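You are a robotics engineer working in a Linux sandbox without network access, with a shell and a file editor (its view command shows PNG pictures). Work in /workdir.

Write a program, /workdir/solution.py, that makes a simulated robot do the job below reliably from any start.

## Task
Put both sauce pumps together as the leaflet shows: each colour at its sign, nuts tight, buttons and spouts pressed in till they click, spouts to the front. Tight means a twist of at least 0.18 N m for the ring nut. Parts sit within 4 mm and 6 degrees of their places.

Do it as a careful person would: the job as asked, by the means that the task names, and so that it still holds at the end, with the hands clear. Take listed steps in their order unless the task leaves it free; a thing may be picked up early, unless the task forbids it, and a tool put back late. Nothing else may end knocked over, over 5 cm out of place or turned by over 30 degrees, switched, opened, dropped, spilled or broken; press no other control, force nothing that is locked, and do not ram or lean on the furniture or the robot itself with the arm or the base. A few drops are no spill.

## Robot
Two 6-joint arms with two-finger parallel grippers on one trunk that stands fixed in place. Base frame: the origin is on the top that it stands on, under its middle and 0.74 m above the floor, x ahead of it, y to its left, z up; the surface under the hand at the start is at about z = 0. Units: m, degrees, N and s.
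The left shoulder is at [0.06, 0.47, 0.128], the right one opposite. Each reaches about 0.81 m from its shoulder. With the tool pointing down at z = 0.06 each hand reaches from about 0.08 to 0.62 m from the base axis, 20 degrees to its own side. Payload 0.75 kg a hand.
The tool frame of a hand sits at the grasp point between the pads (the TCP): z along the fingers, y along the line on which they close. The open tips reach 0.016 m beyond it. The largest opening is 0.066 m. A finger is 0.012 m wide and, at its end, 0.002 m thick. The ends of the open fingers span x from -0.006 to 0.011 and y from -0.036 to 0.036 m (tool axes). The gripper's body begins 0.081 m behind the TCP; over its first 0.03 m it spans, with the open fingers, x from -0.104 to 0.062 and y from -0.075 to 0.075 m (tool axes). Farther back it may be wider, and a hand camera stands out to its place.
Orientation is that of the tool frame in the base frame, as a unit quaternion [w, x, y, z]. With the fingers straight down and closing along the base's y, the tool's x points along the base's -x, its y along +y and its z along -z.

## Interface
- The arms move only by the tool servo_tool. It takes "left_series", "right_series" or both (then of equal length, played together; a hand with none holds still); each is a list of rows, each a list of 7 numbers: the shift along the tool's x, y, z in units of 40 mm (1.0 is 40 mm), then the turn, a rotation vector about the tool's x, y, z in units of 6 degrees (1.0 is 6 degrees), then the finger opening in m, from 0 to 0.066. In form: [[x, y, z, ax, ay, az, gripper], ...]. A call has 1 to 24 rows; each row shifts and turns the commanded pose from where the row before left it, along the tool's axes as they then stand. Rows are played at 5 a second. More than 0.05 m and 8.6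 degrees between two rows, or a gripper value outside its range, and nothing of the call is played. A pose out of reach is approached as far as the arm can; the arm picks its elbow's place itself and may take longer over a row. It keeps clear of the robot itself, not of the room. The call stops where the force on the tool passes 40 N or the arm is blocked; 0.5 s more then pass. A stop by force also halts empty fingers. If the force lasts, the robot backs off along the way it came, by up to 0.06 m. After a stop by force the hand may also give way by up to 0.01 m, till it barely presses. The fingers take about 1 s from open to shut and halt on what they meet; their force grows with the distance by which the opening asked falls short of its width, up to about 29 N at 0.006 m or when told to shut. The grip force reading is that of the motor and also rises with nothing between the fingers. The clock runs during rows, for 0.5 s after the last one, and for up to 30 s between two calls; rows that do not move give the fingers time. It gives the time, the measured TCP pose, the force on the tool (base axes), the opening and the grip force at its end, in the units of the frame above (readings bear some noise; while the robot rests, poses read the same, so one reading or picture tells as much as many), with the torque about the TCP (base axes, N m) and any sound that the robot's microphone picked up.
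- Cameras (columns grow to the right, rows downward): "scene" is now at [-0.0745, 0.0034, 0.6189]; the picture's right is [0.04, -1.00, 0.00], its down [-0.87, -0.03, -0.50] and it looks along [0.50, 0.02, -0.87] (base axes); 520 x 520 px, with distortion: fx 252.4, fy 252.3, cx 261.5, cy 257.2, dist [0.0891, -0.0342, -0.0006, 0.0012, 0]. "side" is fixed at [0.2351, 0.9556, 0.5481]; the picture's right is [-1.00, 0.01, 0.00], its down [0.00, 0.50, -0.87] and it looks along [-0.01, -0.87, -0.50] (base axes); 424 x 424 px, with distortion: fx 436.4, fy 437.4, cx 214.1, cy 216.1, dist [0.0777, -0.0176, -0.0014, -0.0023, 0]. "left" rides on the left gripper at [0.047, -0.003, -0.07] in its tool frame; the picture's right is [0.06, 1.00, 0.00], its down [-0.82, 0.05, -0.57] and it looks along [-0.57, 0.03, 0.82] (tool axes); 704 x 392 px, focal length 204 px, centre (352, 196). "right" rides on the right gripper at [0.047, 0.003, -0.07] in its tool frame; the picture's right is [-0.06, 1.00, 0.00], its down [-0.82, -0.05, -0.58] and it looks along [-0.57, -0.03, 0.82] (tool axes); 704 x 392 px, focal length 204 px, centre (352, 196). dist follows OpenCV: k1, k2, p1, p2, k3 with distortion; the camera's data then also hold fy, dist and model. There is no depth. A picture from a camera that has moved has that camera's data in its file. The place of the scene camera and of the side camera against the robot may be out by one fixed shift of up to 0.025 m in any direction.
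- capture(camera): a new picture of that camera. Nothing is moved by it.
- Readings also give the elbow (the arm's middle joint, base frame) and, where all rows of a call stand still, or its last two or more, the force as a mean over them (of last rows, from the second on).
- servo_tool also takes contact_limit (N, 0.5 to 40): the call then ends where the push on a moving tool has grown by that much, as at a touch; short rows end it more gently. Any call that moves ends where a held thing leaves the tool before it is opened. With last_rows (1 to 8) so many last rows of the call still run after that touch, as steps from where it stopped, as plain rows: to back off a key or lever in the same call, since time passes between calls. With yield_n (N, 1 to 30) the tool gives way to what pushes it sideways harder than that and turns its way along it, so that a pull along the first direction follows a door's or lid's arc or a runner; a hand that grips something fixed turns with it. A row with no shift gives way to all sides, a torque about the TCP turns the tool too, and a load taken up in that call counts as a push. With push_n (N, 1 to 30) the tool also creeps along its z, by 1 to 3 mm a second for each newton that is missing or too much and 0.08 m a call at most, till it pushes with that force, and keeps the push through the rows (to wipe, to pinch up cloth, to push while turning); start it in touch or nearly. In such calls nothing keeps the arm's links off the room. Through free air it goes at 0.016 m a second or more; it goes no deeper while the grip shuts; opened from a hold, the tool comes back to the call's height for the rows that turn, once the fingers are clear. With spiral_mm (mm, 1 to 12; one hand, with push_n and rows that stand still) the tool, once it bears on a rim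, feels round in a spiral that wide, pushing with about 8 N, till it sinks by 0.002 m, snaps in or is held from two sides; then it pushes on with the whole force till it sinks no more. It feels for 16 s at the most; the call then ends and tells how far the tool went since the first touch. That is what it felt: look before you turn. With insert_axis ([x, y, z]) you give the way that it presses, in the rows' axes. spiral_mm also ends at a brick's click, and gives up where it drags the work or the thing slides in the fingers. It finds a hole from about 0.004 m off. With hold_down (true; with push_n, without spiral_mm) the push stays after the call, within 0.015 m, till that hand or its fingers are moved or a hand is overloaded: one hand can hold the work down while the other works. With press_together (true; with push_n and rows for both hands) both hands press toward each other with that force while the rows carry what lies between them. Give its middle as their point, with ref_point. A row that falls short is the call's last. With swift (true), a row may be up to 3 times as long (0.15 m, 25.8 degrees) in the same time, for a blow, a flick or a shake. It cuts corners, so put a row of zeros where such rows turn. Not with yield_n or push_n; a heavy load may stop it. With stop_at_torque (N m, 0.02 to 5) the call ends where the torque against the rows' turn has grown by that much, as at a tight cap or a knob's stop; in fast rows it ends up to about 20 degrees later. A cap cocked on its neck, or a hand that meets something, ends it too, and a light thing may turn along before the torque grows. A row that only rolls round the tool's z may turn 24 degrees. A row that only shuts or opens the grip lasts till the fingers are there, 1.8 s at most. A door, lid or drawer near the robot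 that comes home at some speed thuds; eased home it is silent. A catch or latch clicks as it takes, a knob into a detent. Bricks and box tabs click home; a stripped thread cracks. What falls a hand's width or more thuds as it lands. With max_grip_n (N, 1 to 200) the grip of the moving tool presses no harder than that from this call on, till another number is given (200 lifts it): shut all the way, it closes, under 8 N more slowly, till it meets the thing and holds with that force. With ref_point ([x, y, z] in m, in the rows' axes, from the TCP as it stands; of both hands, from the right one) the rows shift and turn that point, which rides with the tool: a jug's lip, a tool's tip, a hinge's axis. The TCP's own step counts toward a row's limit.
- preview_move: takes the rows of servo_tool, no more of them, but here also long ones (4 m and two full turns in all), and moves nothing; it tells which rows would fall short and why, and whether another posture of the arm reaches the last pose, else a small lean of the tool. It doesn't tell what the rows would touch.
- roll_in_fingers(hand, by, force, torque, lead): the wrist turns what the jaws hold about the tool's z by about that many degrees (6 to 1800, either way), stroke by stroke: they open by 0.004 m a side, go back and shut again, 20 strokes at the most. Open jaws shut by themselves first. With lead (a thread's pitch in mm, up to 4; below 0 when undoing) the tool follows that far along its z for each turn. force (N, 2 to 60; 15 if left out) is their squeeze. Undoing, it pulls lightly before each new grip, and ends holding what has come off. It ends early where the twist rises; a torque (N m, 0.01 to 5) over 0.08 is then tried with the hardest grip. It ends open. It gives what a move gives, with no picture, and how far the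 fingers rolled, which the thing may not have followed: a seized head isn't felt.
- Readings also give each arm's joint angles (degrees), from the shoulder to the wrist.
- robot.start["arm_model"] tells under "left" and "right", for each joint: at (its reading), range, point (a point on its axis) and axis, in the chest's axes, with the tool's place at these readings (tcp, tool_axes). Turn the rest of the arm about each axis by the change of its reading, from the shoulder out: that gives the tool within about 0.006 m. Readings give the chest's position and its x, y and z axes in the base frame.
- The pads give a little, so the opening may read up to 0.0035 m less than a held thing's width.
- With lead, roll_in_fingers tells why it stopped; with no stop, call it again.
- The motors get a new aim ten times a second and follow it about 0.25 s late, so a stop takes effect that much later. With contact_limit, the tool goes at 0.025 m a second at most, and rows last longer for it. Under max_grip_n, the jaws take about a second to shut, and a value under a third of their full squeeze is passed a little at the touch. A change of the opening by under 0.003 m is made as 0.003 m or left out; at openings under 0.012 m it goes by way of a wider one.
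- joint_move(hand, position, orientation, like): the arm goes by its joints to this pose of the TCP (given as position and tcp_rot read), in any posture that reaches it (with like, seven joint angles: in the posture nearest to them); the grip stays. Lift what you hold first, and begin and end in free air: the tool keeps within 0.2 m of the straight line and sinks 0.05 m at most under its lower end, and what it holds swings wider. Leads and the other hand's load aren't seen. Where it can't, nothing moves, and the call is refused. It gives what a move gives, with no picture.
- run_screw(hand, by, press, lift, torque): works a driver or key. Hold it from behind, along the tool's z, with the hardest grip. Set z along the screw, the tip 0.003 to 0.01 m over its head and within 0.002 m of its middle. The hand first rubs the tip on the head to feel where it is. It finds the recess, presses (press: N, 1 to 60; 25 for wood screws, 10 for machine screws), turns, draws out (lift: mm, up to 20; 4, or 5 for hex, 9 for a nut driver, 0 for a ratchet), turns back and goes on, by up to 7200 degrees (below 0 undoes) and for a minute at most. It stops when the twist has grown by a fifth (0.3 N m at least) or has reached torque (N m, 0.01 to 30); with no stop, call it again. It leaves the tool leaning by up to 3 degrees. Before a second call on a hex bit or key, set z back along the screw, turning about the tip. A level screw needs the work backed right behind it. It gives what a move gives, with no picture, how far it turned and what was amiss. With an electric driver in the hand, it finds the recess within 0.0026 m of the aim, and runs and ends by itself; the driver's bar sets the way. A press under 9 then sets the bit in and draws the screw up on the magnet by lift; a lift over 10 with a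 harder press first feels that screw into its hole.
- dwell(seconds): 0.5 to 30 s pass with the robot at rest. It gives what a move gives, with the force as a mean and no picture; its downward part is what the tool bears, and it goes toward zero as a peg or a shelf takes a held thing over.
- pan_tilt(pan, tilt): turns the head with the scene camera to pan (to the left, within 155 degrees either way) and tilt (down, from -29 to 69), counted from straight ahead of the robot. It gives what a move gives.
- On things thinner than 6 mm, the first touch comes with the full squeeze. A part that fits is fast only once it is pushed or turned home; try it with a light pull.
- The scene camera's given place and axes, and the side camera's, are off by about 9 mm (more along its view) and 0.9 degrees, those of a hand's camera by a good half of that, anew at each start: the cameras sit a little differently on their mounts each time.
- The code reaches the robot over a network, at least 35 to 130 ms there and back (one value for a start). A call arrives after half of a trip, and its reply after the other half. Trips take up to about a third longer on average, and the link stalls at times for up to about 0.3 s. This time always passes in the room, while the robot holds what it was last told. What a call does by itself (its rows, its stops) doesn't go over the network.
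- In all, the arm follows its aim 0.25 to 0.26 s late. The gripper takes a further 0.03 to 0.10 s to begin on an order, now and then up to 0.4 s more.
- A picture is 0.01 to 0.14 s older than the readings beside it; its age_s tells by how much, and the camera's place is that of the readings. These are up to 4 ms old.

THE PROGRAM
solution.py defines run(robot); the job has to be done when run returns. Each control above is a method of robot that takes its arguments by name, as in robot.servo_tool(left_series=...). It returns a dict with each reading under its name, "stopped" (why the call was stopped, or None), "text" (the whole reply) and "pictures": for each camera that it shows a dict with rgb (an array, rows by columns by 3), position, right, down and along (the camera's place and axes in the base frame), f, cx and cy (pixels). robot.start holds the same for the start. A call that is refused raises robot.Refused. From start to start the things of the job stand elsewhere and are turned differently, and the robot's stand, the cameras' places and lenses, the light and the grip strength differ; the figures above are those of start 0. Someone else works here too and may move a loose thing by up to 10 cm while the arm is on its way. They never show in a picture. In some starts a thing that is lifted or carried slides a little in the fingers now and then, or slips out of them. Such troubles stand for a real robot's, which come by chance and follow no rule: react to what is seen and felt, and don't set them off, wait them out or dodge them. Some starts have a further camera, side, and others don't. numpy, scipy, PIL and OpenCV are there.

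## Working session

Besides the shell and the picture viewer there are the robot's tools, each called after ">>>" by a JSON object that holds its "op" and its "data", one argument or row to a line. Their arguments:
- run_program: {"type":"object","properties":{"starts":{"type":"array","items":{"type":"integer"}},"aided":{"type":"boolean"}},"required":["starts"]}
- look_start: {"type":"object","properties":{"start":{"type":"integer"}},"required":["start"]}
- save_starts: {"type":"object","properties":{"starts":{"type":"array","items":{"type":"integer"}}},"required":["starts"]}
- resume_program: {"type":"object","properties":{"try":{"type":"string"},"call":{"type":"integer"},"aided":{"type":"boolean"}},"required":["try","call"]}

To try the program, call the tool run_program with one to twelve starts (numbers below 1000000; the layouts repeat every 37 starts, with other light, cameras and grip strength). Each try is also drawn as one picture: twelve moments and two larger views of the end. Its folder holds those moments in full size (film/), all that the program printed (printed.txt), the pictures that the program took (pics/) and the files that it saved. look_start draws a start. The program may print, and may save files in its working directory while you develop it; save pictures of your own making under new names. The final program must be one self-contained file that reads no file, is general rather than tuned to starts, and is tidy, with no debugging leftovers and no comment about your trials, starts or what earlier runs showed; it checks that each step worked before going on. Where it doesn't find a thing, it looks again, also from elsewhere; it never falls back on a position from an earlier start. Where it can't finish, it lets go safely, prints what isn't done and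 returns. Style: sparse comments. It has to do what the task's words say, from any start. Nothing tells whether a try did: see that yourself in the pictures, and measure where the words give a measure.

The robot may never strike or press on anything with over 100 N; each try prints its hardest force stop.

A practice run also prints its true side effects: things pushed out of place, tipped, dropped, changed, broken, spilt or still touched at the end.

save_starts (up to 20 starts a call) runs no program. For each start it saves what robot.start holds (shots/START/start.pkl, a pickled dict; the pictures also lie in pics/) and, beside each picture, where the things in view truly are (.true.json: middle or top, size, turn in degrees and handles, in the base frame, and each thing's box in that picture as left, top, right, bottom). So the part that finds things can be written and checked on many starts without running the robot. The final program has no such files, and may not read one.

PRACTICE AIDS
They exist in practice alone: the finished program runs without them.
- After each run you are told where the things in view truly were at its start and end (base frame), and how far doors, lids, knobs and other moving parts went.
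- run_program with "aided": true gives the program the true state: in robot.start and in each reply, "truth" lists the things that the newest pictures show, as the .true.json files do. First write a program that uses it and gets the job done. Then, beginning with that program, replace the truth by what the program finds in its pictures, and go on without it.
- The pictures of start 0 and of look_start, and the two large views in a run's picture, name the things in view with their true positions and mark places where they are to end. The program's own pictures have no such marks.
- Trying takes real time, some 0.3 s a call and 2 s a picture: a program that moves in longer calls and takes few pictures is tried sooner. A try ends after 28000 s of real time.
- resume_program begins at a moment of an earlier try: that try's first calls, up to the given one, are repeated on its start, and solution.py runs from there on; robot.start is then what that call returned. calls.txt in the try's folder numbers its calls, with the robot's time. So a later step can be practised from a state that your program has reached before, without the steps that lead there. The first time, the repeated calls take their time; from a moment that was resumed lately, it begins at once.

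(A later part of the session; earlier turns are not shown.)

```bash
cd /workdir; cat src/f_room.py src/g_arm.py
```

```text
# ---------------------------------------------------------------- the room

TABLE = (0.02, 0.62, -0.68, 0.68)
WANTED = {'red button': 1, 'yellow button': 1, 'red plunger': 1, 'yellow plunger': 1, 'nut': 2, 'barrel': 2,
          'spout': 2, 'spring': 2, 'ball': 2}
SURE = {'red button': 0.48, 'yellow button': 0.48, 'spout': 0.36, 'spring': 0.22, 'ball': 0.4}


def sure(thing):
    return thing.score > SURE.get(thing.kind.name, 0.31)


def find_trays(views, blockers, floor):
    points = grid(np.arange(0.05, 0.6, 0.004), np.arange(-0.66, 0.66, 0.004), [floor + 0.008])[:, :, 0]
    wood, count = finish_map(views, 'wood', points, blockers)
    bare = np.where(count > 0, 0.5 - wood, 0)
    cells, matches = np.moveaxis(np.mgrid[-46:47, -46:47], 0, -1) * 0.004, []
    yaws = rad(np.arange(-45, 45, 3))
    for yaw in yaws:
        out = np.abs(cells @ rz(yaw)[:2, :2]).max(-1) - Tray.HALF
        inner, outer = (out < 0) & (out > -0.02), (out > 0) & (out < 0.02)
        matches.append(cv2.filter2D(bare, -1, inner / inner.sum() - outer / outer.sum(), borderType=cv2.BORDER_CONSTANT))
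    matches, trays = np.array(matches), []
    for _ in range(2):
        k, i, j = np.unravel_index(matches.argmax(), matches.shape)
        if matches[k, i, j] > 0.25:
            trays.append(Thing(Tray(), [*points[i, j, :2], floor], rz(yaws[k])))
            fit(trays[-1], views, blockers, [0.004, 0.004, 1e-4, 1e-3, 1e-3, 0.03])
        matches[:, norm(points - points[i, j], axis=2) < 0.24] = 0
    return trays


def find_walls(views, blockers, floor):
    """The table stands in a corner: its far edge and its right edge are at the walls."""
    walls = []
    for axis, sign, ways, across in ((0, 1, np.arange(0.56, 0.9, 0.004), np.arange(-0.5, -0.2, 0.01)),
                                     (1, -1, np.arange(0.52, 0.9, 0.004), np.arange(0.22, 0.58, 0.01))):
        points = np.moveaxis(grid(*[sign * ways, across][::1 - 2 * axis], [floor])[:, :, 0], axis, 0)
        wood = np.percentile(finish_map(views, 'wood', points, blockers)[0], 75, axis=1) > 0.3
        edge = ways[np.argmin(np.r_[wood[:-1], False])]
        walls.append(Block(np.eye(3)[axis] * sign * (edge + 2), [2, 2, 2]))
    return walls + [Block(walls[0].middle + [-0.09, 0, 2.22], [2, 2, 2])]


def find_leaflet(points):
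    """The leaflet is the leaning plane that holds most of the points that were seen."""
    points, tip, best = points[(points[:, 2] > 0.02) & (points[:, 2] < 0.27) & (points[:, 0] > 0.33)], rad(35), []
    for yaw in rad(np.arange(-50, 50, 0.5)):
        R = rz(yaw) @ ry(tip)
        depth = points @ R[:, 0]
        counts, bins = np.histogram(depth, np.arange(0, 0.7, 0.003))
        best.append((counts.max(), bins[counts.argmax()] + 0.0015, yaw))
    count, depth, yaw = max(best)
    if count < 40:
        return []
    R = rz(yaw) @ ry(tip)
    across = np.sort((points @ R[:, 1])[np.abs(points @ R[:, 0] - depth) < 0.003])
    low, high = max(np.split(across, np.flatnonzero(np.diff(across) > 0.045) + 1), key=len)[[1, -2]]
    foot = depth * np.tan(tip)
    return [Block(R @ [depth + 0.1, (low + high) / 2, foot + 0.11], [0.1, (high - low) / 2 + 0.03, 0.22], R)]


def find_cloth(views, blockers, floor):
    levels = floor + np.arange(0.015, 0.14, 0.02)
    points = grid(np.arange(0.3, 0.64, 0.008), np.arange(-0.5, 0.3, 0.008), levels)
    solid = finish_map(views, 'yellow', points, blockers)[0] > 0.55
    heap = ndimage.binary_opening(ndimage.binary_closing(solid[..., 0], iterations=2), iterations=3)
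    top = ndimage.maximum_filter((solid * levels).max(2), 3) + 0.015
    inner = ndimage.binary_erosion(heap)[::3, ::3]
    return [post(x, y, 0.018, z) for (x, y, _), z in zip(points[::3, ::3, 0][inner], top[::3, ::3][inner])]


class Room:
    """What is known of the things on the table."""

    def __init__(self, views, points):
        self.views = views
        self.stand = find_stand(views)
        self.floor = self.stand.p[2] - Stand.HEIGHT
        self.trays = find_trays(views, [self.stand], self.floor)
        self.walls = find_walls(views, [self.stand], self.floor)
        self.fixed = [Block([0, 0, self.floor - 1.002], [2, 2, 1]), *self.walls, *find_leaflet(points), *find_cloth(views, [self.stand], self.floor),
                      post(0, 0, 0.06, 0.04), post(-0.02, 0, 0.045, 0.7),
                      *(post(*shoulder(side)[:2], *size) for side in (1, -1) for size in ((0.115, 0.04), (0.075, 0.16)))]
        self.loose, self.fitted = [], []
        for name in WANTED:
            self.look_for(KINDS[name], views, TABLE)
        self.holders = [post(*t.p[:2], 0.012, self.floor + 0.03) for t in self.loose if t.kind.name == 'spout']

    def blocks(self, without=None):
        things = [self.stand, *self.trays, *self.loose, *self.fitted]
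        return self.fixed + self.holders + [b for t in things if t is not without for b in t.blocks]

    def blockers(self, without=None, solid=('barrel', 'nut')):
        return [self.stand] + [t for t in self.loose + self.fitted if t is not without and t.kind.name in solid]

    def floor_at(self, points):
        inside = [(np.abs((points - t.p) @ t.R)[..., :2] < Tray.HALF).all(-1) for t in self.trays]
        return self.floor + Tray.FLOOR * np.any(inside + [points[..., 0] > 9], 0)

    def missing(self, kind):
        return WANTED[kind.name] - sum(t.kind is kind for t in self.loose + self.fitted)

    def look_for(self, kind, views, area):
        """Adds the parts of this kind that are missing and show in the views. Returns doubtful places."""
        doubts = []
        for lying, tries in ((False, 6), (True, 8), (False, 30)):
            if self.missing(kind) > 0 and (kind.may_lie or not lying):
                taken = self.fixed + [b for t in [self.stand] + self.loose for b in t.blocks]
                taken += [post(*t.p[:2], 0.014, 0.03) for t in self.loose if t.kind.name == 'spout']
                for thing in search(kind, views, self.blockers(), taken, area, self.floor, lying, tries):
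                    apart = gap(thing.at(kind.marrow), [b for t in self.loose for b in t.blocks]).min() > 0.002
                    if apart:
                        (self.loose if sure(thing) and self.missing(kind) > 0 else doubts).append(thing)
        self.doubts = getattr(self, 'doubts', []) + doubts
        return sorted(doubts, key=lambda thing: -thing.score)


# ---------------------------------------------------------------- arms

def finger_spheres():
    """x, distance outward from the pad, z and radius, in mm."""
    spheres = [(x, 18, -66, 16) for x in (-13, 3, 19)]
    for z in (15, 11, 7, 2, -4, -11, -19, -28, -39, -51):
        t = (16 - z) / 54
        r, low, high = 1.5 + 8.5 * t, -2.5 - 19 * t, 10 + 16 * t
        spheres += [(x, 1 + 14.5 * t, z, r) for x in np.linspace(low + r, high - r, 3)]
    return np.array(spheres) / 1000


FINGER_SPHERES = finger_spheres()
BODY_SPHERES = np.array([*((x, y, -88, 19) for x in (-11, 11) for y in np.linspace(-66, 66, 7)), (50, 0, -84, 17),
                         (32, 0, -100, 18), (-88, -12, -122, 30), (-88, 12, -122, 30), (-52, 0, -122, 28),
                         (0, 0, -125, 42), (0, 0, -160, 42), (0, 0, -200, 50)]) / 1000
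FRICTION_LAG = rad([0.15, 0.6, 0.45, 0.2, 0.25, 0.2])
RELUCTANCE = np.array([0.2, 1.0, 1.0, 0.05, 0.05, 0.1])
REST = rad([15, -25, 90, 0, 110, 0])


def eased(rows):
    """Shares of a way for about so many rows, with shorter ones at both ends."""
    steps = np.r_[0.5, np.ones(int(np.ceil(max(rows - 1.3, 0)))), 0.5, 0.3] if rows > 1 else np.ones(1)
    return np.cumsum(steps) / steps.sum()


def clearances(middles, radii, blocks):
    """The gap between each set of spheres and each block, up to 0.05 m."""
    gaps = np.full((len(middles), len(blocks)), 0.05)
    low, high = middles.min((0, 1)), middles.max((0, 1))
    groups = np.array_split(np.arange(len(radii)), max(len(radii) // 24, 1))
    centres = np.stack([middles[:, g].mean(1) for g in groups], 1)
    reach = np.stack([(norm(middles[:, g] - centres[:, i, None], axis=2) + radii[g]).max(1) for i, g in enumerate(groups)], 1)
    for k, block in enumerate(blocks):
        near = block.distance(centres) - reach < 0.03
        for i in np.flatnonzero(near.any(0)):
            rows, g = np.flatnonzero(near[:, i]), groups[i]
            gaps[rows, k] = np.minimum(gaps[rows, k], (block.distance(middles[rows[:, None], g]) - radii[g]).min(1))
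    return gaps


class Arm:
    """One arm, moved in true coordinates; the joints' sag and friction are allowed for."""

    def __init__(self, rig, name):
        self.rig, self.name, self.side = rig, name, SIDE[name]
        self.errors = np.zeros(15)
        self.opening, self.held = OPEN, None
        self.aim, self.adrift = None, True

    def reading(self, key):
        return np.array(self.rig.reply[f'{self.name}_{key}'], float)

    def told_pose(self):
        return self.reading('position'), Rotation.from_quat(np.roll(self.reading('tcp_rot'), -1)).as_matrix()

    def told_joints(self):
        """The joint readings, sharpened by the finer reading of the TCP."""
        q = rad(self.reading('joint angles')[[0, 1, 3, 4, 5, 6]])
        (p, R), (p0, R0) = self.told_pose(), forward(self.side, q)[:2]
        J = self.jacobian(q, np.zeros(3))
        A = np.vstack([J[:3] * 8, J[3:], np.eye(6)])
        return q + np.linalg.lstsq(A, np.r_[(p - p0) * 8, turn_of(R @ R0.T), np.zeros(6)], rcond=None)[0]

    def jacobian(self, q, point):
        p, R = forward(self.side, q + 1e-6 * np.eye(7, 6))[:2]
        p = p + R @ point
        return np.c_[p[:6] - p[6], turn_of(R[:6] @ R[6].T)].T / 1e-6

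    @property
    def q(self):
        return self.told_joints() + self.errors[:6]

    def pose_at(self, q):
        p, R = forward(self.side, q)[:2]
        return p + self.errors[12:], R

    @property
    def pose(self):
        return self.pose_at(self.q)

    @property
    def width(self):
        return float(self.reading('grip_width'))

    def solve(self, p, R, slack=0.0):
        return inverse(self.side, p - self.errors[12:], R, slack)

    def spheres(self, q, opening, load=None):
        """Middles and radii of spheres that cover the arm, and the points of a load, at many joint positions."""
        p, R, elbow, wrist = forward(self.side, q)
        fingers = FINGER_SPHERES + [0, opening / 2, 0, 0]
        hand = np.vstack([fingers, fingers * [1, -1, 1, 1], BODY_SPHERES])
        if load is not None:
            hand = np.vstack([np.c_[load, np.full(len(load), 0.001)], hand])
        along = np.linspace(0.2, 1, 5)[:, None]
        middles = np.hstack([p[:, None] + hand[:, :3] @ np.swapaxes(R, 1, 2), wrist[:, None] + along * (elbow - wrist)[:, None]])
        return middles + self.errors[12:], np.r_[hand[:, 3], 0.045, 0.045, 0.045, 0.045, 0.055]

    def blocks(self, q):
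        p, R, elbow, wrist = forward(self.side, q)
        return [Block(p + R @ [-0.02, 0, -0.11], [0.09, 0.085, 0.13], R),
                Block((elbow + wrist) / 2, [0.045, 0.19], swing(UP, unit(wrist - elbow)))]

    def command(self, q, way):
        """What the motors have to be told to bring the joints to q, moving the given ways."""
        upper, fore, hand = np.sin([q[1] + 0.196, q[1] + q[2], q[1] + q[2] + q[4]])
        sag = rad([0, 1.05 * upper + 0.76 * fore + 0.3 * hand, 0.42 * fore + 0.3 * hand, 0, 0, 0])
        return q - self.errors[:6] - sag + way * (FRICTION_LAG + [0, 0.45, 0.3, 0, 0, 0] * np.abs(sag))

    def anchor(self):
        """Makes the commanded pose known again, as is needed after a stop. For free air only."""
        if self.adrift:
            q = self.command(self.q, 0)
            p, R = forward(self.side, q)[:2]
            self.rig.call('joint_move', hand=self.name, position=p.tolist(), like=np.insert(deg(q), 2, 0).tolist(),
                          orientation=np.roll(Rotation.from_matrix(R).as_quat(), 1).tolist())
            self.aim, self.adrift = (p, R), False

    def servo(self, rows, **options):
        return self.rig.call('servo_tool', **{self.name + '_series': rows}, **options)['stopped']

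    def play(self, commands, **options):
        rows = []
        for q in commands:
            (p0, R0), (p1, R1) = self.aim, forward(self.side, q)[:2]
            w = turn_of(R0.T @ R1)
            n = int(max(norm(p1 - p0) / 0.048, norm(w) / rad(8.4))) + 1
            for k in range(n):
                shift = (R0 @ turn(w * k / n)).T @ (p1 - p0) / n
                rows.append([*(shift / 0.04).tolist(), *(deg(w) / n / 6).tolist(), float(self.opening)])
            self.aim = p1, R1
        for i in range(0, len(rows), 24):
            stopped = self.servo(rows[i:i + 24], **options)
            if stopped:
                self.aim, self.adrift = self.told_pose(), True
                return stopped
        return None

    def follow(self, path, **options):
        """Moves through joint positions, one a row, and comes to rest with the joints unloaded."""
        way, commands = np.zeros(6), []
        for q, step in zip(path, np.diff(np.vstack([self.q, path]), axis=0)):
            way = np.where(np.abs(step) > rad(0.03), np.sign(step), way)
            commands.append(self.command(q, way))
        return self.play(commands + [commands[-1]] * 2 + [self.command(path[-1], 0)], **options)

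    def sweep(self, corners, speed=0.04):
        """A path through these joint positions, easing in and out."""
        corners = np.vstack([self.q, corners])
        fine = np.vstack([corners[0], *(np.linspace(a, b, 9)[1:] for a, b in zip(corners, corners[1:]))])
        p, R = forward(self.side, fine)[:2]
        turned = norm(turn_of(R[1:] @ np.swapaxes(R[:-1], 1, 2)), axis=1)
        rows = np.r_[0, np.cumsum(np.maximum(norm(np.diff(p, axis=0), axis=1), turned / 3.3) + 1e-9)] / speed
        return np.array([np.interp(eased(rows[-1]) * rows[-1], rows, joint) for joint in fine.T]).T

    def line(self, p, R, speed=0.012):
        p0, R0 = self.pose
        w = turn_of(R @ R0.T)
        s = eased(max(norm(p - p0) / speed, norm(w) / (speed * 4)))[:, None]
        path = self.solve(p0 + (p - p0) * s, turn(w * s) @ R0, rad(3))
        if np.isnan(path).any() or np.abs(np.diff(np.vstack([self.q, path]), axis=0)).max() > 0.5:
            raise Trouble('out of reach')
        return path

    def glide(self, p, R, speed=0.012, **options):
        return self.follow(self.line(p, R, speed), **options)

    def raised(self, q, rise):
        """Joint positions with the hand raised by the shoulder alone, which keeps its aim better than a straight move."""
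        reach = norm((forward(self.side, q)[0] - shoulder(self.side))[..., :2], axis=-1, keepdims=True)
        return q - np.eye(6)[1] * rise / reach

    def by_shoulder(self, rise, speed):
        return self.raised(self.q, rise * eased(abs(rise) / speed)[:, None])

    def lift(self, rise):
        p, R = self.pose
        try:
            path = self.line(p + rise * UP, R)
        except Trouble:
            path = self.by_shoulder(rise, 0.012)
        self.follow(path)

    def hone(self, point, goal, R, within, rise=0.002):
        """Brings a point of the tool onto goal by small steps, mostly of the light joints."""
        self.anchor()
        for tries in range(11):
            q, (p, now) = self.q, self.pose
            miss, patience = goal - p - now @ point, 1 + 0.1 * tries
            if tries == 10 or norm(miss[:2]) < within * patience and abs(miss[2]) < rise * patience:
                return miss
            far, high = norm(miss[:2]) > 0.004, abs(miss[2]) > rise * patience
            joints = np.array([1, far or high, far, 1, 1, 1])
            care = np.r_[1, 1, 1 if far or high else 0.02, [0.03 if far else 0.004] * 3]
            A = np.vstack([self.jacobian(q, point) * care[:, None] * joints,
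                           np.diag(RELUCTANCE) * (0.01 if far else [0.3, 0.01, 1, 0.3, 0.3, 0.3])])
            self.follow([q + np.linalg.lstsq(A, np.r_[np.r_[miss, turn_of(R @ now.T)] * care, np.zeros(6)], rcond=None)[0]])

    def roll(self, q, angle, way=0, step=rad(8), **options):
        """Turns the last joint to an angle while the others stay at q."""
        angles = np.linspace(self.q[5], angle, int(abs(angle - self.q[5]) / step) + 2)[1:]
        return self.play([self.command(np.r_[q[:5], a], way) for a in angles], **options)

    def grip(self, opening, force=200):
        self.opening = opening
        self.servo([[0.0] * 6 + [float(opening)]] * 2, max_grip_n=force)

    def look(self):
        picture = self.rig.call('capture', camera=self.name)['pictures'][self.name]
        view = View(picture, self.side, self.told_joints(), self.width)
        view.place(self.errors)
        return view

    def route(self, goal, blocks):
        """Corners of a clear way through joint space."""
        start, dice = self.q, np.random.default_rng(0)
        load, gape = self.held and self.held.at(self.held.shape.cloud), max(self.opening, self.width)
        ends = clearances(*self.spheres(np.array([start, goal]), gape, load), blocks).min(0)
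        shares, best = np.linspace(0, 1, 9)[1:, None], None
        for spread in (0, 0.5, 1, 1, 2, 2):
            n = 24 if spread else 1
            corners = start + (goal - start) * np.sort(dice.choice([0, 0.1, 0.5, 0.9, 1], (n, 2, 1)), 1)
            corners += spread * rad(dice.normal([0, -10, -4, 0, 6, 0], [5, 6, 9, 8, 9, 4], (n, 1, 6)) * dice.uniform(0.3, 1.3, (n, 2, 1)))
            corners = np.clip(corners, JOINT_LOW, JOINT_HIGH) if spread else start + (goal - start) * np.array([[[1], [2]]]) / 3
            stops = np.hstack([np.tile(start, (n, 1, 1)), corners, np.tile(goal, (n, 1, 1))])
            steps = np.diff(stops, axis=1)
            path = (stops[:, :-1, None] + steps[:, :, None] * shares).reshape(-1, 6)
            gaps = clearances(*self.spheres(path, gape, load), blocks).reshape(n, -1, len(blocks))
            lack = np.maximum(np.minimum(ends - 0.002, 0.025) - gaps, 0).max((1, 2))
            cost = norm(steps * [1, 1, 1, 0.3, 0.4, 0.2], axis=2).sum(1) + 100 * lack
            k = cost.argmin()
            if best is None or cost[k] < best[0]:
                best = cost[k], lack[k], stops[k, 1:], (gaps[k] - np.minimum(ends - 0.003, 0.004)).min()
            if best[1] < 0.003:
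                break
        if best[3] < 0:
            raise Trouble('no clear way')
        return best[2]

    def travel(self, goal, blocks):
        self.anchor()
        if self.follow(self.sweep(self.route(goal, blocks), 0.03 if self.held else 0.04)):
            raise Trouble('the arm was stopped on its way')


class Rig:
    def __init__(self, robot):
        self.robot, self.reply = robot, robot.start
        self.arms = [Arm(self, name) for name in SIDE]
        self.sounds = []

    def call(self, tool, **arguments):
        reply = getattr(self.robot, tool)(**arguments)
        if reply.get('heard'):
            self.sounds.append(str(reply['heard']))
        if 'clock' in reply:
            self.reply = reply
        return reply


# x, y, z of the TCP, then yaw, pitch and lean of the left hand; the right one mirrors them.
SURVEY = [(0.30, 0.20, 0.30, -10, 15, 0), (0.44, 0.15, 0.25, -65, 5, 12), (0.37, 0.12, 0.25, -50, 10, 12),
          (0.25, 0.07, 0.25, -25, 10, -12), (0.15, 0.16, 0.25, -85, -5, 0), (0.19, 0.24, 0.25, -150, -5, 0),
          (0.13, 0.19, 0.22, -10, 0, 4), (0.25, 0.16, 0.22, -70, 35, 15),
          (0.30, 0.25, 0.26, -115, 0, -10), (0.28, 0.30, 0.21, -50, -15, 0), (0.39, 0.27, 0.23, 15, -5, -18),
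          (0.37, 0.33, 0.22, -25, 30, -15), (0.41, 0.41, 0.25, -20, 0, -5), (0.38, 0.41, 0.24, 50, 5, 0),
          (0.32, 0.38, 0.27, 85, -5, 10), (0.20, 0.29, 0.23, 35, 0, -10), (0.29, 0.43, 0.25, 15, -10, 0)]


def survey_joints(side):
    return [inverse(side, np.array([x, side * y, z]), hand_down(side * yaw, pitch, side * lean))
            for x, y, z, yaw, pitch, lean in SURVEY]
```

```bash
cd /workdir; cat src/h_plan.py src/i_job.py
```

```text
# ---------------------------------------------------------------- planning

PAD = np.array([0.003, 0.0, 0.010])
CAMERA = np.array([0.047, 0.0, -0.07])
# Height on the part at which the pads take it, and its width there.
GRIPS = {'barrel': (0.083, 0.038), 'ball': (0.0, 0.016), 'spring': (0.035, 0.026), 'plunger': (0.045, 0.010),
         'nut': (0.015, 0.052), 'button': (0.016, 0.038), 'spout': (0.038, 0.010)}
PITCHES = np.array([0, 8, 15, 22, 30, 37, 44, 50, 57, 63, 76, 90, 104])
PITCHES = np.r_[PITCHES, -PITCHES[1:]]
YAWS = np.arange(0, 360, 7.5)
HOVER, HEADROOM = 0.005, 0.022


def upright(thing):
    return thing.R[2, 2] > 0.9


def grip_point(thing):
    height, width = GRIPS[thing.kind.sort]
    if thing.kind.name == 'ball' or not upright(thing):
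        return thing.at(min(height, 0.034) * UP) + (0.002 if width < 0.02 else 0) * UP
    return thing.at(height * UP)


def open_for(thing, play=0.018):
    return min(GRIPS[thing.kind.sort][1] + play, OPEN)


def strain(q):
    """Grows as the joints near their limits."""
    return np.exp(-np.minimum(q - JOINT_LOW, JOINT_HIGH - q) / rad(5)).sum(-1)


def appraise(arm, stages, opening, blocks, load=None):
    """The cost of having the arm pass through stages of joint positions; a load counts at the last of them."""
    q = np.array(stages)
    fine = np.isfinite(q).all((0, 2)) & (np.abs(np.diff(q, axis=0)) < 0.6).all((0, 2))
    cost = np.where(fine, strain(q).max(0) + (q[0, :, 5] ** 2 + q[0, :, 3] ** 2) / 40, np.inf)
    for k, stage in enumerate(q):
        left = np.flatnonzero(np.isfinite(cost))
        if len(left):
            gaps = clearances(*arm.spheres(stage[left], opening, load if k == len(q) - 1 else None), blocks)
            cost[left] += np.where(gaps.min(1) > 0, 2 * np.exp(-gaps / 0.004).sum(1), np.inf)
    return cost


def takes(arm, thing, blocks):
    """The best ways to take a thing, one for each angle against its axis: cost, hand position and axes."""
    ball, turns_freely = thing.kind.name == 'ball', thing.shape.round and upright(thing)
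    yaw, pitch = (a.ravel() for a in np.meshgrid(YAWS if turns_freely or ball else [0.0, 180.0], PITCHES))
    R = (np.eye(3) if ball else thing.R) @ hand_down(yaw, pitch)
    pitch, R = pitch[R[:, 2, 2] < -0.5], R[R[:, 2, 2] < -0.5]
    p = grip_point(thing) - R @ PAD
    stages = [arm.solve(p + rise * UP, R) for rise in (0, 0.02, 0.04)]
    cost = appraise(arm, stages + [arm.raised(stages[-1], 0.025)], open_for(thing), blocks) + 2 * (1 + R[:, 2, 2])
    if not thing.shape.round:
        cost += 1.5 * (R[:, :, 0] @ thing.R[:, 0] > 0)
    groups = pitch if turns_freely or ball else np.arange(len(pitch))
    best = [np.flatnonzero(groups == g)[cost[groups == g].argmin()] for g in np.unique(groups)]
    return [(cost[k], p[k], R[k]) for k in sorted(best, key=cost.__getitem__) if np.isfinite(cost[k])]


class Seat:
    """Where a part is to go: a point of a base, and the heights over it at which the part's origin
    comes in, is let go and rests. axes are the ways in which the part may be turned there."""

    def __init__(self, base, point, heights, axes=rz(rad(YAWS)), colour=None):
        self.base, self.point, self.heights, self.axes, self.colour = base, point, heights, axes, colour

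    entry, release, home = (property(lambda self, k=k: self.base.at(self.point) + self.heights[k] * UP) for k in range(3))


def headroom(thing):
    return HEADROOM + (0.025 if thing.kind.name == 'nut' else 0)


def puts(arm, held, seat, blocks):
    """The best way to put a held thing on a seat: cost and hand axes."""
    if held.kind.name == 'ball':
        R = hand_down(*(a.ravel() for a in np.meshgrid(YAWS[::2], PITCHES[:10])))
    else:
        R = seat.axes @ held.R.T
    low, high = (arm.solve(origin - R @ held.p, R) for origin in (seat.release, seat.entry + HOVER * UP))
    cost = appraise(arm, [low, high, arm.raised(high, headroom(held))], open_for(held, 0.008), blocks, held.at(held.shape.cloud))
    tilt = np.arccos(np.clip(-R[:, 2, 2], -1, 1))
    if seat.colour and held.kind.name != 'ball':
        cost += np.where(tilt < rad(46), (tilt / rad(30)) ** 2 * np.where(R[:, 2, 0] > 0, 2, 1), np.inf)
    else:
        cost += tilt ** 2
    return cost.min(), R[cost.argmin()]


def best_carry(arm, thing, ways, seat, blocks):
    """Cost, hand position and axes for taking a thing so that it can be put on a seat."""
    best = np.inf, None, None
    for cost, p, R in ways:
        if cost < best[0]:
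            best = min(best, (cost + puts(arm, thing.seen_from(p, R), seat, blocks)[0], p, R), key=lambda way: way[0])
    return best


def overhead(arm, eye, blocks):
    """The cost and the joints for having the hand's camera at eye with the spot below it in view."""
    R = hand_down(*(a.ravel() for a in np.meshgrid(YAWS, [0, -8, -15, -22, -30, -40])))
    q = arm.solve(eye - R @ CAMERA, R)
    cost = appraise(arm, [q], OPEN, blocks) + 0.1 * np.nan_to_num(norm(q - arm.q, axis=1))
    return cost.min(), q[cost.argmin()]
# ---------------------------------------------------------------- the job

ORDER = ('barrel', 'ball', 'spring', 'plunger', 'nut', 'button', 'spout')
NECK_TOP, BARREL_TOP, SOCKET_TOP, ROD = 0.0153, 0.0273, 0.0133, 0.064
# Heights of a part's origin as it comes in, as it is let go, and at home; over the stand's plate, or the rod's top.
HEIGHTS = {'barrel': (NECK_TOP, -0.055, -0.0647), 'ball': (BARREL_TOP + 0.007, BARREL_TOP + 0.012, -0.0527),
           'spring': (BARREL_TOP, BARREL_TOP - 0.022, -0.0547), 'plunger': (BARREL_TOP, 0.001, -0.0047),
           'nut': (-0.025, -0.045, -0.047), 'button': (0.0, -0.011, -0.011), 'spout': (SOCKET_TOP, -0.0067, -0.0067)}
TIGHT_NUT, THREAD_PITCH = 0.0033, 0.003
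IN_FINGERS = np.r_[0.003, 0.0015, 0.003, rad([0.7, 4, 1])]
DETOUR = 6.0


class Job:
    def __init__(self, robot):
        self.rig = Rig(robot)
        self.arms = self.rig.arms
        self.pumps = {colour: {} for colour in Stand.NECKS}

    # ------------------------------------------------------------ looking

    def survey(self):
        views = []
        for arm in self.arms:
            arm.anchor()
            arm.follow(arm.sweep([REST]))
        for arm in self.arms:
            for q in survey_joints(arm.side):
                arm.follow(arm.sweep([q]))
                views.append(arm.look())
            arm.follow(arm.sweep([REST]))
        errors, points = calibrate(views, match_features(views))
        for arm in self.arms:
            arm.errors = errors[arm.side]
        self.room = Room(views, points)

    def check_stand(self, view, near, blockers=()):
        """Fits the stand to a close picture; what sits in it goes along."""
        stand = self.room.stand
        old, blockers = (stand.p, stand.R), [*blockers, *self.room.fitted]
        fit(stand, [view], blockers, [0.002, 0.002, 0.0005, 0.002, 0.002, 0.005], (0.002, 0.001, 0.0005, 0.0003), pivot=near)
        for thing in self.room.fitted:
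            moved = thing.seen_from(*old).carried_to(stand.p, stand.R)
            thing.p, thing.R = moved.p, moved.R
        score = edge_score(stand, [view], blockers)[0]
        dbg('  stand moved', (stand.at((near - old[0]) @ old[1]) - near) * 1000, 'score %.2f' % score);show(view, stand)

    def relocate(self, thing, view):
        """Fits a loose thing to a close picture."""
        blockers = self.room.blockers(thing)
        best = shifted(thing, [view], blockers, grid(*[np.arange(-0.009, 0.0091, 0.0015)] * 2, [0]).reshape(-1, 3))
        if thing.kind.name == 'ball':
            refine(best, [view], blockers)
        else:
            fit(best, [view], blockers, np.r_[0.003, 0.003, 0.0005, rad([0.5, 0.5, 2 if upright(thing) else 4])])
            best.score = edge_score(best, [view], blockers)[0] * np.sqrt(finish_score(best, [view], blockers))
        dbg('  relocate', (best.p - thing.p) * 1000, 'score %.2f' % best.score);show(view, best)
        thing.p, thing.R, thing.score = best.p, best.R, best.score

    def inspect(self, arm, view):
        """Measures how the part sits in the fingers. Returns whether it has slid or swung."""
        before, (p, R) = self.in_room(arm), arm.pose
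        pad, shifts = p + R @ PAD, grid(np.arange(-0.012, 0.0121, 0.0015), [0], np.arange(-0.009, 0.024, 0.0015)).reshape(-1, 3)
        if before.kind.name == 'ball':
            dbg('  ball in hand %.2f width %.1f' % (ball_score(before.p[None], [view])[0], arm.width * 1000));show(view, before)
            return False
        guesses = [shifted(before.turned(turn(R[:, 1] * angle), pad), [view], [], shifts @ R.T) for angle in rad(np.arange(-30, 31, 5))]
        guesses = [self.in_room(arm)] + sorted(guesses, key=lambda guess: -guess.score)[:4]
        for guess in guesses:
            fit(guess, [view], [], IN_FINGERS, (0.0015, 0.001, 0.0005, 0.0003), R, pad)
            guess.score = edge_score(guess, [view], [])[0]
        best = max(guesses, key=lambda guess: guess.score + 0.07 * (guess is guesses[0]))
        held = best.seen_from(p, R)
        dbg('  in hand' + ' SLID' * (best is not guesses[0]), (held.p - arm.held.p) * 1000, deg(turn_of(held.R @ arm.held.R.T)), 'score', np.array([g.score for g in guesses]), 'width %.1f' % (arm.width * 1000));show(view, best)
        arm.held = held
        return norm(best.p - before.p) > 0.003 or between(best.R[:, 2], before.R[:, 2]) > 4

    # ------------------------------------------------------------ moving

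    def blocks(self, arm, without=None):
        return self.room.blocks(without) + [b for other in self.arms if other is not arm for b in other.blocks(REST)]

    def go(self, arm, q):
        if np.isnan(q).any():
            raise Trouble('out of reach')
        for other in self.arms:
            if other is not arm and np.abs(other.q - REST).max() > 0.15:
                other.travel(REST, self.room.blocks() + arm.blocks(arm.q))
        arm.travel(q, self.blocks(arm))

    def in_room(self, arm):
        return arm.held.carried_to(*arm.pose)

    def holds(self, arm):
        if abs(arm.width + 0.0016 - GRIPS[arm.held.kind.sort][1]) > 0.0045:
            raise Trouble(f'the {arm.held.kind.name} is not in the fingers')

    def take(self, arm, thing, p, R):
        dbg('take', arm.name, thing.kind.name, 'tilt %.0f' % between(R[:, 2], -UP), thing.p, 'lying' * (not upright(thing)))
        grasp = thing.seen_from(p, R)
        arm.opening = open_for(thing)
        self.go(arm, arm.raised(arm.solve(p + 0.04 * UP, R), 0.025))
        self.relocate(thing, arm.look())
        if thing.score < 0.2:
            raise Trouble('not there')
        R = thing.R @ grasp.R.T
        p = thing.p - R @ grasp.p
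        arm.glide(p + 0.04 * UP, R)
        arm.hone(PAD, p + R @ PAD + 0.04 * UP, R, 0.002, 0.005)
        arm.glide(p + 0.003 * UP, R, 0.008)
        miss = arm.hone(PAD, p + R @ PAD, R, 0.001, 0.0015)
        arm.grip(0.0)
        held, point = thing.seen_from(*arm.pose), (grip_point(thing) - arm.pose[0]) @ arm.pose[1]
        if thing.kind.name != 'ball':
            held = held.turned(swing(held.R[:, 2], unit(held.R[:, 2] * [1, 0, 1])), point)
        arm.held = held.carried_to(point * [0, -1, 0], np.eye(3))
        self.room.loose.remove(thing)
        dbg('  miss', miss * 1000, 'width %.1f' % (arm.width * 1000))
        self.holds(arm)
        p, R = arm.pose
        arm.glide(p + 0.04 * UP, R, 0.006)
        self.holds(arm)
        self.inspect(arm, arm.look())

    def offer(self, arm, seat):
        """Brings the held part over its seat and looks at both. Returns the hand's axes for going on."""
        for _ in range(3):
            cost, R = puts(arm, arm.held, seat, self.blocks(arm))
            if not np.isfinite(cost):
                raise Trouble('the seat is out of reach')
            q = arm.raised(arm.solve(seat.entry + HOVER * UP - R @ arm.held.p, R), headroom(arm.held))
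            if seat.base.kind:
                # Wide parts hide the rod, so the wrist swings them aside for the look.
                p, R1, _, wrist = forward(arm.side, q)
                R1 = R1 @ ry(rad(-9))
                aside = inverse(arm.side, wrist + HAND * R1[:, 2], R1, rad(3))
                q = q if np.isnan(aside).any() else aside
            self.go(arm, q)
            self.holds(arm)
            view = arm.look()
            if not self.inspect(arm, view):
                break
        if seat.base is self.room.stand or seat.base.kind:
            self.check_stand(view, seat.entry, [self.in_room(arm)])
        if seat.base.kind:
            rod, old = seat.base, seat.entry
            blockers = [self.in_room(arm)] + self.room.blockers(rod)
            fit(rod, [view], blockers, np.r_[0.0003, 0.0003, 0.0002, rad([2, 2, 0.1])])
            dbg('  rod moved', (seat.entry - old) * 1000, 'score %.2f' % edge_score(rod, [view], blockers)[0]);show(view, rod)
        return R

    def level(self, arm, seat, R):
        """The hand's axes near R that turn the held part as its seat wants it."""
        if arm.held.kind.name == 'ball':
            return R
        options = seat.axes @ arm.held.R.T
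        return options[np.einsum('nij,ij->n', options, R).argmax()]

    def line_up(self, arm, seat, R, nudge):
        lead = 0.025 * UP * (arm.held.kind.name == 'nut' and seat.colour is not None)
        for _ in range(3):
            R = self.level(arm, seat, R)
            goal = seat.entry + nudge + HOVER * UP
            if norm(self.in_room(arm).p - goal) > 0.008:
                q = arm.solve(goal - R @ arm.held.p, R, rad(3))
                if np.isnan(q).any():
                    raise Trouble('the seat is out of reach')
                arm.follow(arm.sweep([arm.raised(q, headroom(arm.held) - 0.012), q], 0.008))
            miss = arm.hone(arm.held.at(lead), goal + lead, R, 0.0006, 0.0025)
            dbg('  hone', miss * 1000, 'lean %.1f' % between(self.in_room(arm).R[:, 2], UP))
            self.holds(arm)
            if not self.inspect(arm, arm.look()):
                return R
        raise Trouble('the part does not stay put in the fingers')

    def enter(self, arm, seat):
        """Leads the held part into its seat."""
        R = self.offer(arm, seat)
        for nudge in (0 * UP, 0 * UP, *circle(4) * 0.0017):
            R = self.line_up(arm, seat, R, nudge)
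            if arm.held.kind.name == 'ball':
                return
            arm.follow(arm.by_shoulder(seat.entry[2] - 0.009 - self.in_room(arm).p[2], 0.003))
            self.inspect(arm, arm.look())
            depth = seat.entry[2] - self.in_room(arm).p[2]
            dbg('  sunk', (self.in_room(arm).p - seat.entry) * 1000, arm.reading('contact_force'))
            if depth > 0.004:
                arm.glide(seat.release - R @ arm.held.p, R, 0.005)
                dbg('  down', (self.in_room(arm).p - seat.release) * 1000, arm.reading('contact_force'))
                return
            dbg('  BLOCKED')
            arm.follow(arm.by_shoulder(HOVER + depth, 0.003))
        raise Trouble('the part does not go in')

    def press(self, arm, sounds):
        """Presses the held part down till it clicks."""
        q = arm.q
        for depth in np.arange(0.006, 0.04, 0.004):
            if len(self.rig.sounds) > sounds and depth > 0.006:
                break
            stopped = arm.play([arm.command(arm.raised(q, -depth), np.eye(6)[1])] * 2)
            dbg('  press', depth, self.in_room(arm).p[2] * 1000, arm.reading('contact_force'))
            if stopped or arm.reading('contact_force')[2] > 34:
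                break
        arm.follow([arm.q])
        return len(self.rig.sounds) > sounds

    def let_go(self, arm):
        thing = self.in_room(arm)
        arm.grip(open_for(thing, 0.012))
        arm.held = None
        arm.lift(0.055)
        return thing

    def fit_part(self, arm, seat):
        sort, sounds = arm.held.kind.sort, len(self.rig.sounds)
        self.enter(arm, seat)
        if sort in ('button', 'spout') and not self.press(arm, sounds):
            dbg('  NO CLICK')
        thing = self.let_go(arm)
        thing.p, thing.R = seat.home, swing(thing.R[:, 2], UP) @ thing.R
        if sort in ('ball', 'spring'):
            arm.opening = OPEN
            self.go(arm, overhead(arm, self.room.stand.at(seat.point) + 0.16 * UP, self.blocks(arm))[1])
        view = arm.look()
        self.check_stand(view, seat.home, [thing])
        thing.p = seat.home
        blockers = self.room.blockers()
        dbg('  seated', sort, ball_score(thing.p[None], [view]) if sort == 'ball' else edge_score(thing, [view], blockers, grid([0], [0], np.arange(-3, 4) / 1000).reshape(-1, 3)));show(view, thing, label='seated');dev_truth(self, sort)
        self.room.fitted.append(thing)
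        self.pumps[seat.colour][sort] = thing

    def set_down(self, arm, seat):
        if seat.base is self.room.stand:
            self.enter(arm, seat)
        else:
            R = self.level(arm, seat, self.offer(arm, seat))
            arm.glide(seat.entry + HOVER * UP - R @ arm.held.p, R, 0.006)
            arm.hone(arm.held.p, seat.entry + 0.003 * UP, R, 0.003, 0.002)
            arm.follow(arm.by_shoulder(seat.entry[2] - 0.001 - self.in_room(arm).p[2], 0.002))
            dbg('  set down', (self.in_room(arm).p - seat.entry) * 1000, 'tilt %.0f' % between(R[:, 2], -UP))
        thing = self.let_go(arm)
        thing.p[2], thing.R = seat.home[2], seat.axes[np.einsum('nij,ij->n', seat.axes, thing.R).argmax()]
        self.room.loose.append(thing)
        self.relocate(thing, arm.look())

    def tighten(self, colour):
        nut, tip = self.pumps[colour]['nut'], np.array([0, 0, 0.01])
        arm = min(self.arms, key=lambda arm: norm((nut.p - shoulder(arm.side))[:2]))
        R = hand_down(deg(np.arctan2(*(nut.p - shoulder(arm.side))[1::-1])))
        q = arm.solve(nut.p + 0.02 * UP - R @ tip, R, rad(10))
        arm.opening = OPEN
        self.go(arm, arm.raised(q, 0.055))
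        self.check_stand(arm.look(), nut.p)
        rolls = rad(np.arange(-150, 151, 10))
        free = clearances(*arm.spheres(np.c_[np.tile(q[:5], (len(rolls), 1)), rolls], OPEN), self.room.fixed).min(1) > 0.015
        low, high = max(np.split(rolls, np.flatnonzero(np.diff(free)) + 1)[int(not free[0])::2], key=len)[[0, -1]]
        q = arm.solve(nut.p + 0.02 * UP - R @ tip, R, rad(10))
        arm.follow(arm.sweep([q], 0.008))
        miss = arm.hone(tip, nut.p + 0.02 * UP, R, 0.0007, 0.002)
        dbg('tighten', colour, arm.name, miss * 1000, deg(arm.q), deg([low, high]))
        q, turned = arm.q, 0.0
        for _ in range(10):
            arm.roll(q, low)
            arm.grip(0.0, 8)
            q = arm.raised(q, -0.002 * (turned < 15))
            stopped = arm.roll(q, high, np.eye(6)[1], rad(6), stop_at_torque=0.13)
            turned += arm.q[5] - low
            dbg('  stroke', '%.0f' % deg(turned), (arm.pose[0] - nut.p) * 1000, arm.reading('moment'), 'width %.1f' % (arm.width * 1000))
            tight = stopped and self.cinch(arm)
            arm.grip(OPEN)
            arm.anchor()
            if tight:
                break
        arm.follow(arm.by_shoulder(0.055, 0.012))
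        view = arm.look()
        nut.p = self.room.stand.at(Stand.NECKS[colour] + TIGHT_NUT * UP)
        self.check_stand(view, nut.p)
        dbg('  tight', edge_score(nut, [view], [], grid([0], [0], np.arange(-3, 4) / 1000).reshape(-1, 3)));show(view, nut, label='tight');dev_truth(self, 'nut')

    def cinch(self, arm):
        """Twists on with a firm grip. Returns whether the nut is tight."""
        arm.grip(0.0)
        for _ in range(12):
            arm.servo([[0, 0, 0, 0, 0, 0.25, 0.0]] * 1)
            dbg('    cinch %.1f %.2f' % (deg(arm.q[5]), arm.reading('moment')[2]))
            if arm.reading('moment')[2] > 0.5:
                arm.servo([[0, 0, 0, 0, 0, -0.3, 0.0]])
                return True
        return False

    # ------------------------------------------------------------ deciding

    def seat(self, sort, colour):
        stand, point = self.room.stand, Stand.NECKS[colour]
        if sort == 'spout':
            return Seat(stand, point + Stand.TO_SOCKET, HEIGHTS[sort], (stand.R @ rz(-np.pi / 2))[None], colour)
        if sort in ('nut', 'button'):
            return Seat(self.pumps[colour]['plunger'], ROD * UP, HEIGHTS[sort], colour=colour)
        return Seat(stand, point, HEIGHTS[sort], colour=colour)

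    def spots(self, thing):
        """Free places where a part may wait."""
        room = self.room
        if thing.kind.name == 'spout':
            return [Seat(room.stand, neck + Stand.TO_SOCKET, (SOCKET_TOP, 0.002, -0.004))
                    for colour, neck in Stand.NECKS.items() if 'spout' not in self.pumps[colour]]
        points = grid(np.arange(0.1, 0.46, 0.015), np.arange(-0.36, 0.361, 0.015), [room.floor + 0.022]).reshape(-1, 3)
        rims = gap(points - 0.012 * UP, [b for tray in room.trays for b in tray.blocks[:4]])
        tall = [b for b in room.blocks(thing) if b.middle[2] + b.half[-1] > room.floor + 0.02]
        space = np.where(rims > 0.028, np.minimum(gap(points, tall), 0.11), 0) - 0.1 * np.abs(points[:, 1])
        spots = []
        while len(spots) < 10 and space.max() > 0.02:
            point = points[space.argmax()] * [1, 1, 0]
            space[norm((points - point)[:, :2], axis=1) < 0.08] = 0
            spots.append(Seat(Thing(None, point, np.eye(3)), 0 * UP, [room.floor_at(point)] * 3))
        return spots

    def carries(self, thing, seats):
        """For each seat, the best way there: cost, hand position, hand axes, arm, seat."""
        options = [(arm, self.blocks(arm, thing)) for arm in self.arms]
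        options = [(arm, takes(arm, thing, blocks), blocks) for arm, blocks in options]
        return [min(((*best_carry(arm, thing, ways, seat, blocks), arm, seat) for arm, ways, blocks in options),
                    key=lambda way: way[0]) for seat in seats]

    def detour(self, thing, seat):
        """The best way to set a part down where, and so that, it can be taken on to its seat."""
        best, spots = (np.inf,), self.spots(thing)
        self.room.loose.remove(thing)
        for way in sorted(self.carries(thing, spots), key=lambda way: way[0]):
            if way[0] < best[0]:
                _, p, R, arm, spot = way
                there = Thing(thing.shape, spot.home, puts(arm, thing.seen_from(p, R), spot, self.blocks(arm))[1] @ R.T @ thing.R, thing.kind)
                onward = self.carries(there, [seat])[0][0]
                best = min(best, (way[0] + (onward if upright(thing) else min(onward, 2 * DETOUR)), *way[1:]), key=lambda way: way[0])
        if not np.isfinite(best[0]) and not upright(thing):
            for spot in spots:
                side = 1 if spot.home[1] > 0 else -1
                heading = np.arctan2(*(shoulder(side) - spot.home)[1::-1]) + rad(np.arange(-30, 31, 10))
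                spot.axes = rz(heading - np.arctan2(*thing.R[1::-1, 2])) @ thing.R
                spot.heights = np.add(spot.heights, thing.p[2] - self.room.floor_at(thing.at(thing.kind.core)))
            best = min(self.carries(thing, spots), key=lambda way: way[0], default=best)
            best = (best[0] + 2 * DETOUR, *best[1:])
        self.room.loose.append(thing)
        return best

    def plan(self, sort):
        """The next carry: parts are matched to pumps for the least trouble, and the hardest goes first."""
        colours = [colour for colour, pump in self.pumps.items() if sort not in pump]
        things = [t for t in self.room.loose if t.kind.sort == sort]
        ways = {(thing, colour): way for thing in things
                for colour, way in zip(colours, self.carries(thing, [self.seat(sort, c) for c in colours]))
                if thing.kind.name in (sort, f'{colour} {sort}')}
        matches = [pairs for pairs in itertools.combinations(ways, min(len(things), len(colours)))
                   if len(set(itertools.chain(*pairs))) == 2 * len(pairs)]
        match = min(matches, key=lambda pairs: sum(min(ways[pair][0], 20) for pair in pairs))
        thing, colour = max(match, key=lambda pair: ways[pair][0])
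        way = ways[thing, colour]
        if way[0] > DETOUR and sort != 'ball':
            other = self.detour(thing, way[4])
            dbg('DETOUR?', '%.1f %.1f' % (way[0], other[0]))
            way = other if other[0] + DETOUR < way[0] else way
        dbg('STEP', sort, colour, '%.1f' % way[0], [round(float(w[0]), 1) for w in ways.values()])
        if not np.isfinite(way[0]):
            raise Trouble(f'no way to bring the {thing.kind.name}')
        return thing, *way[1:]

    def step(self, sort):
        for _ in range(12):
            if all(sort in pump for pump in self.pumps.values()):
                return
            thing, p, R, arm, seat = self.plan(sort)
            self.take(arm, thing, p, R)
            (self.fit_part if seat.colour else self.set_down)(arm, seat)
        raise Trouble('too many')
```

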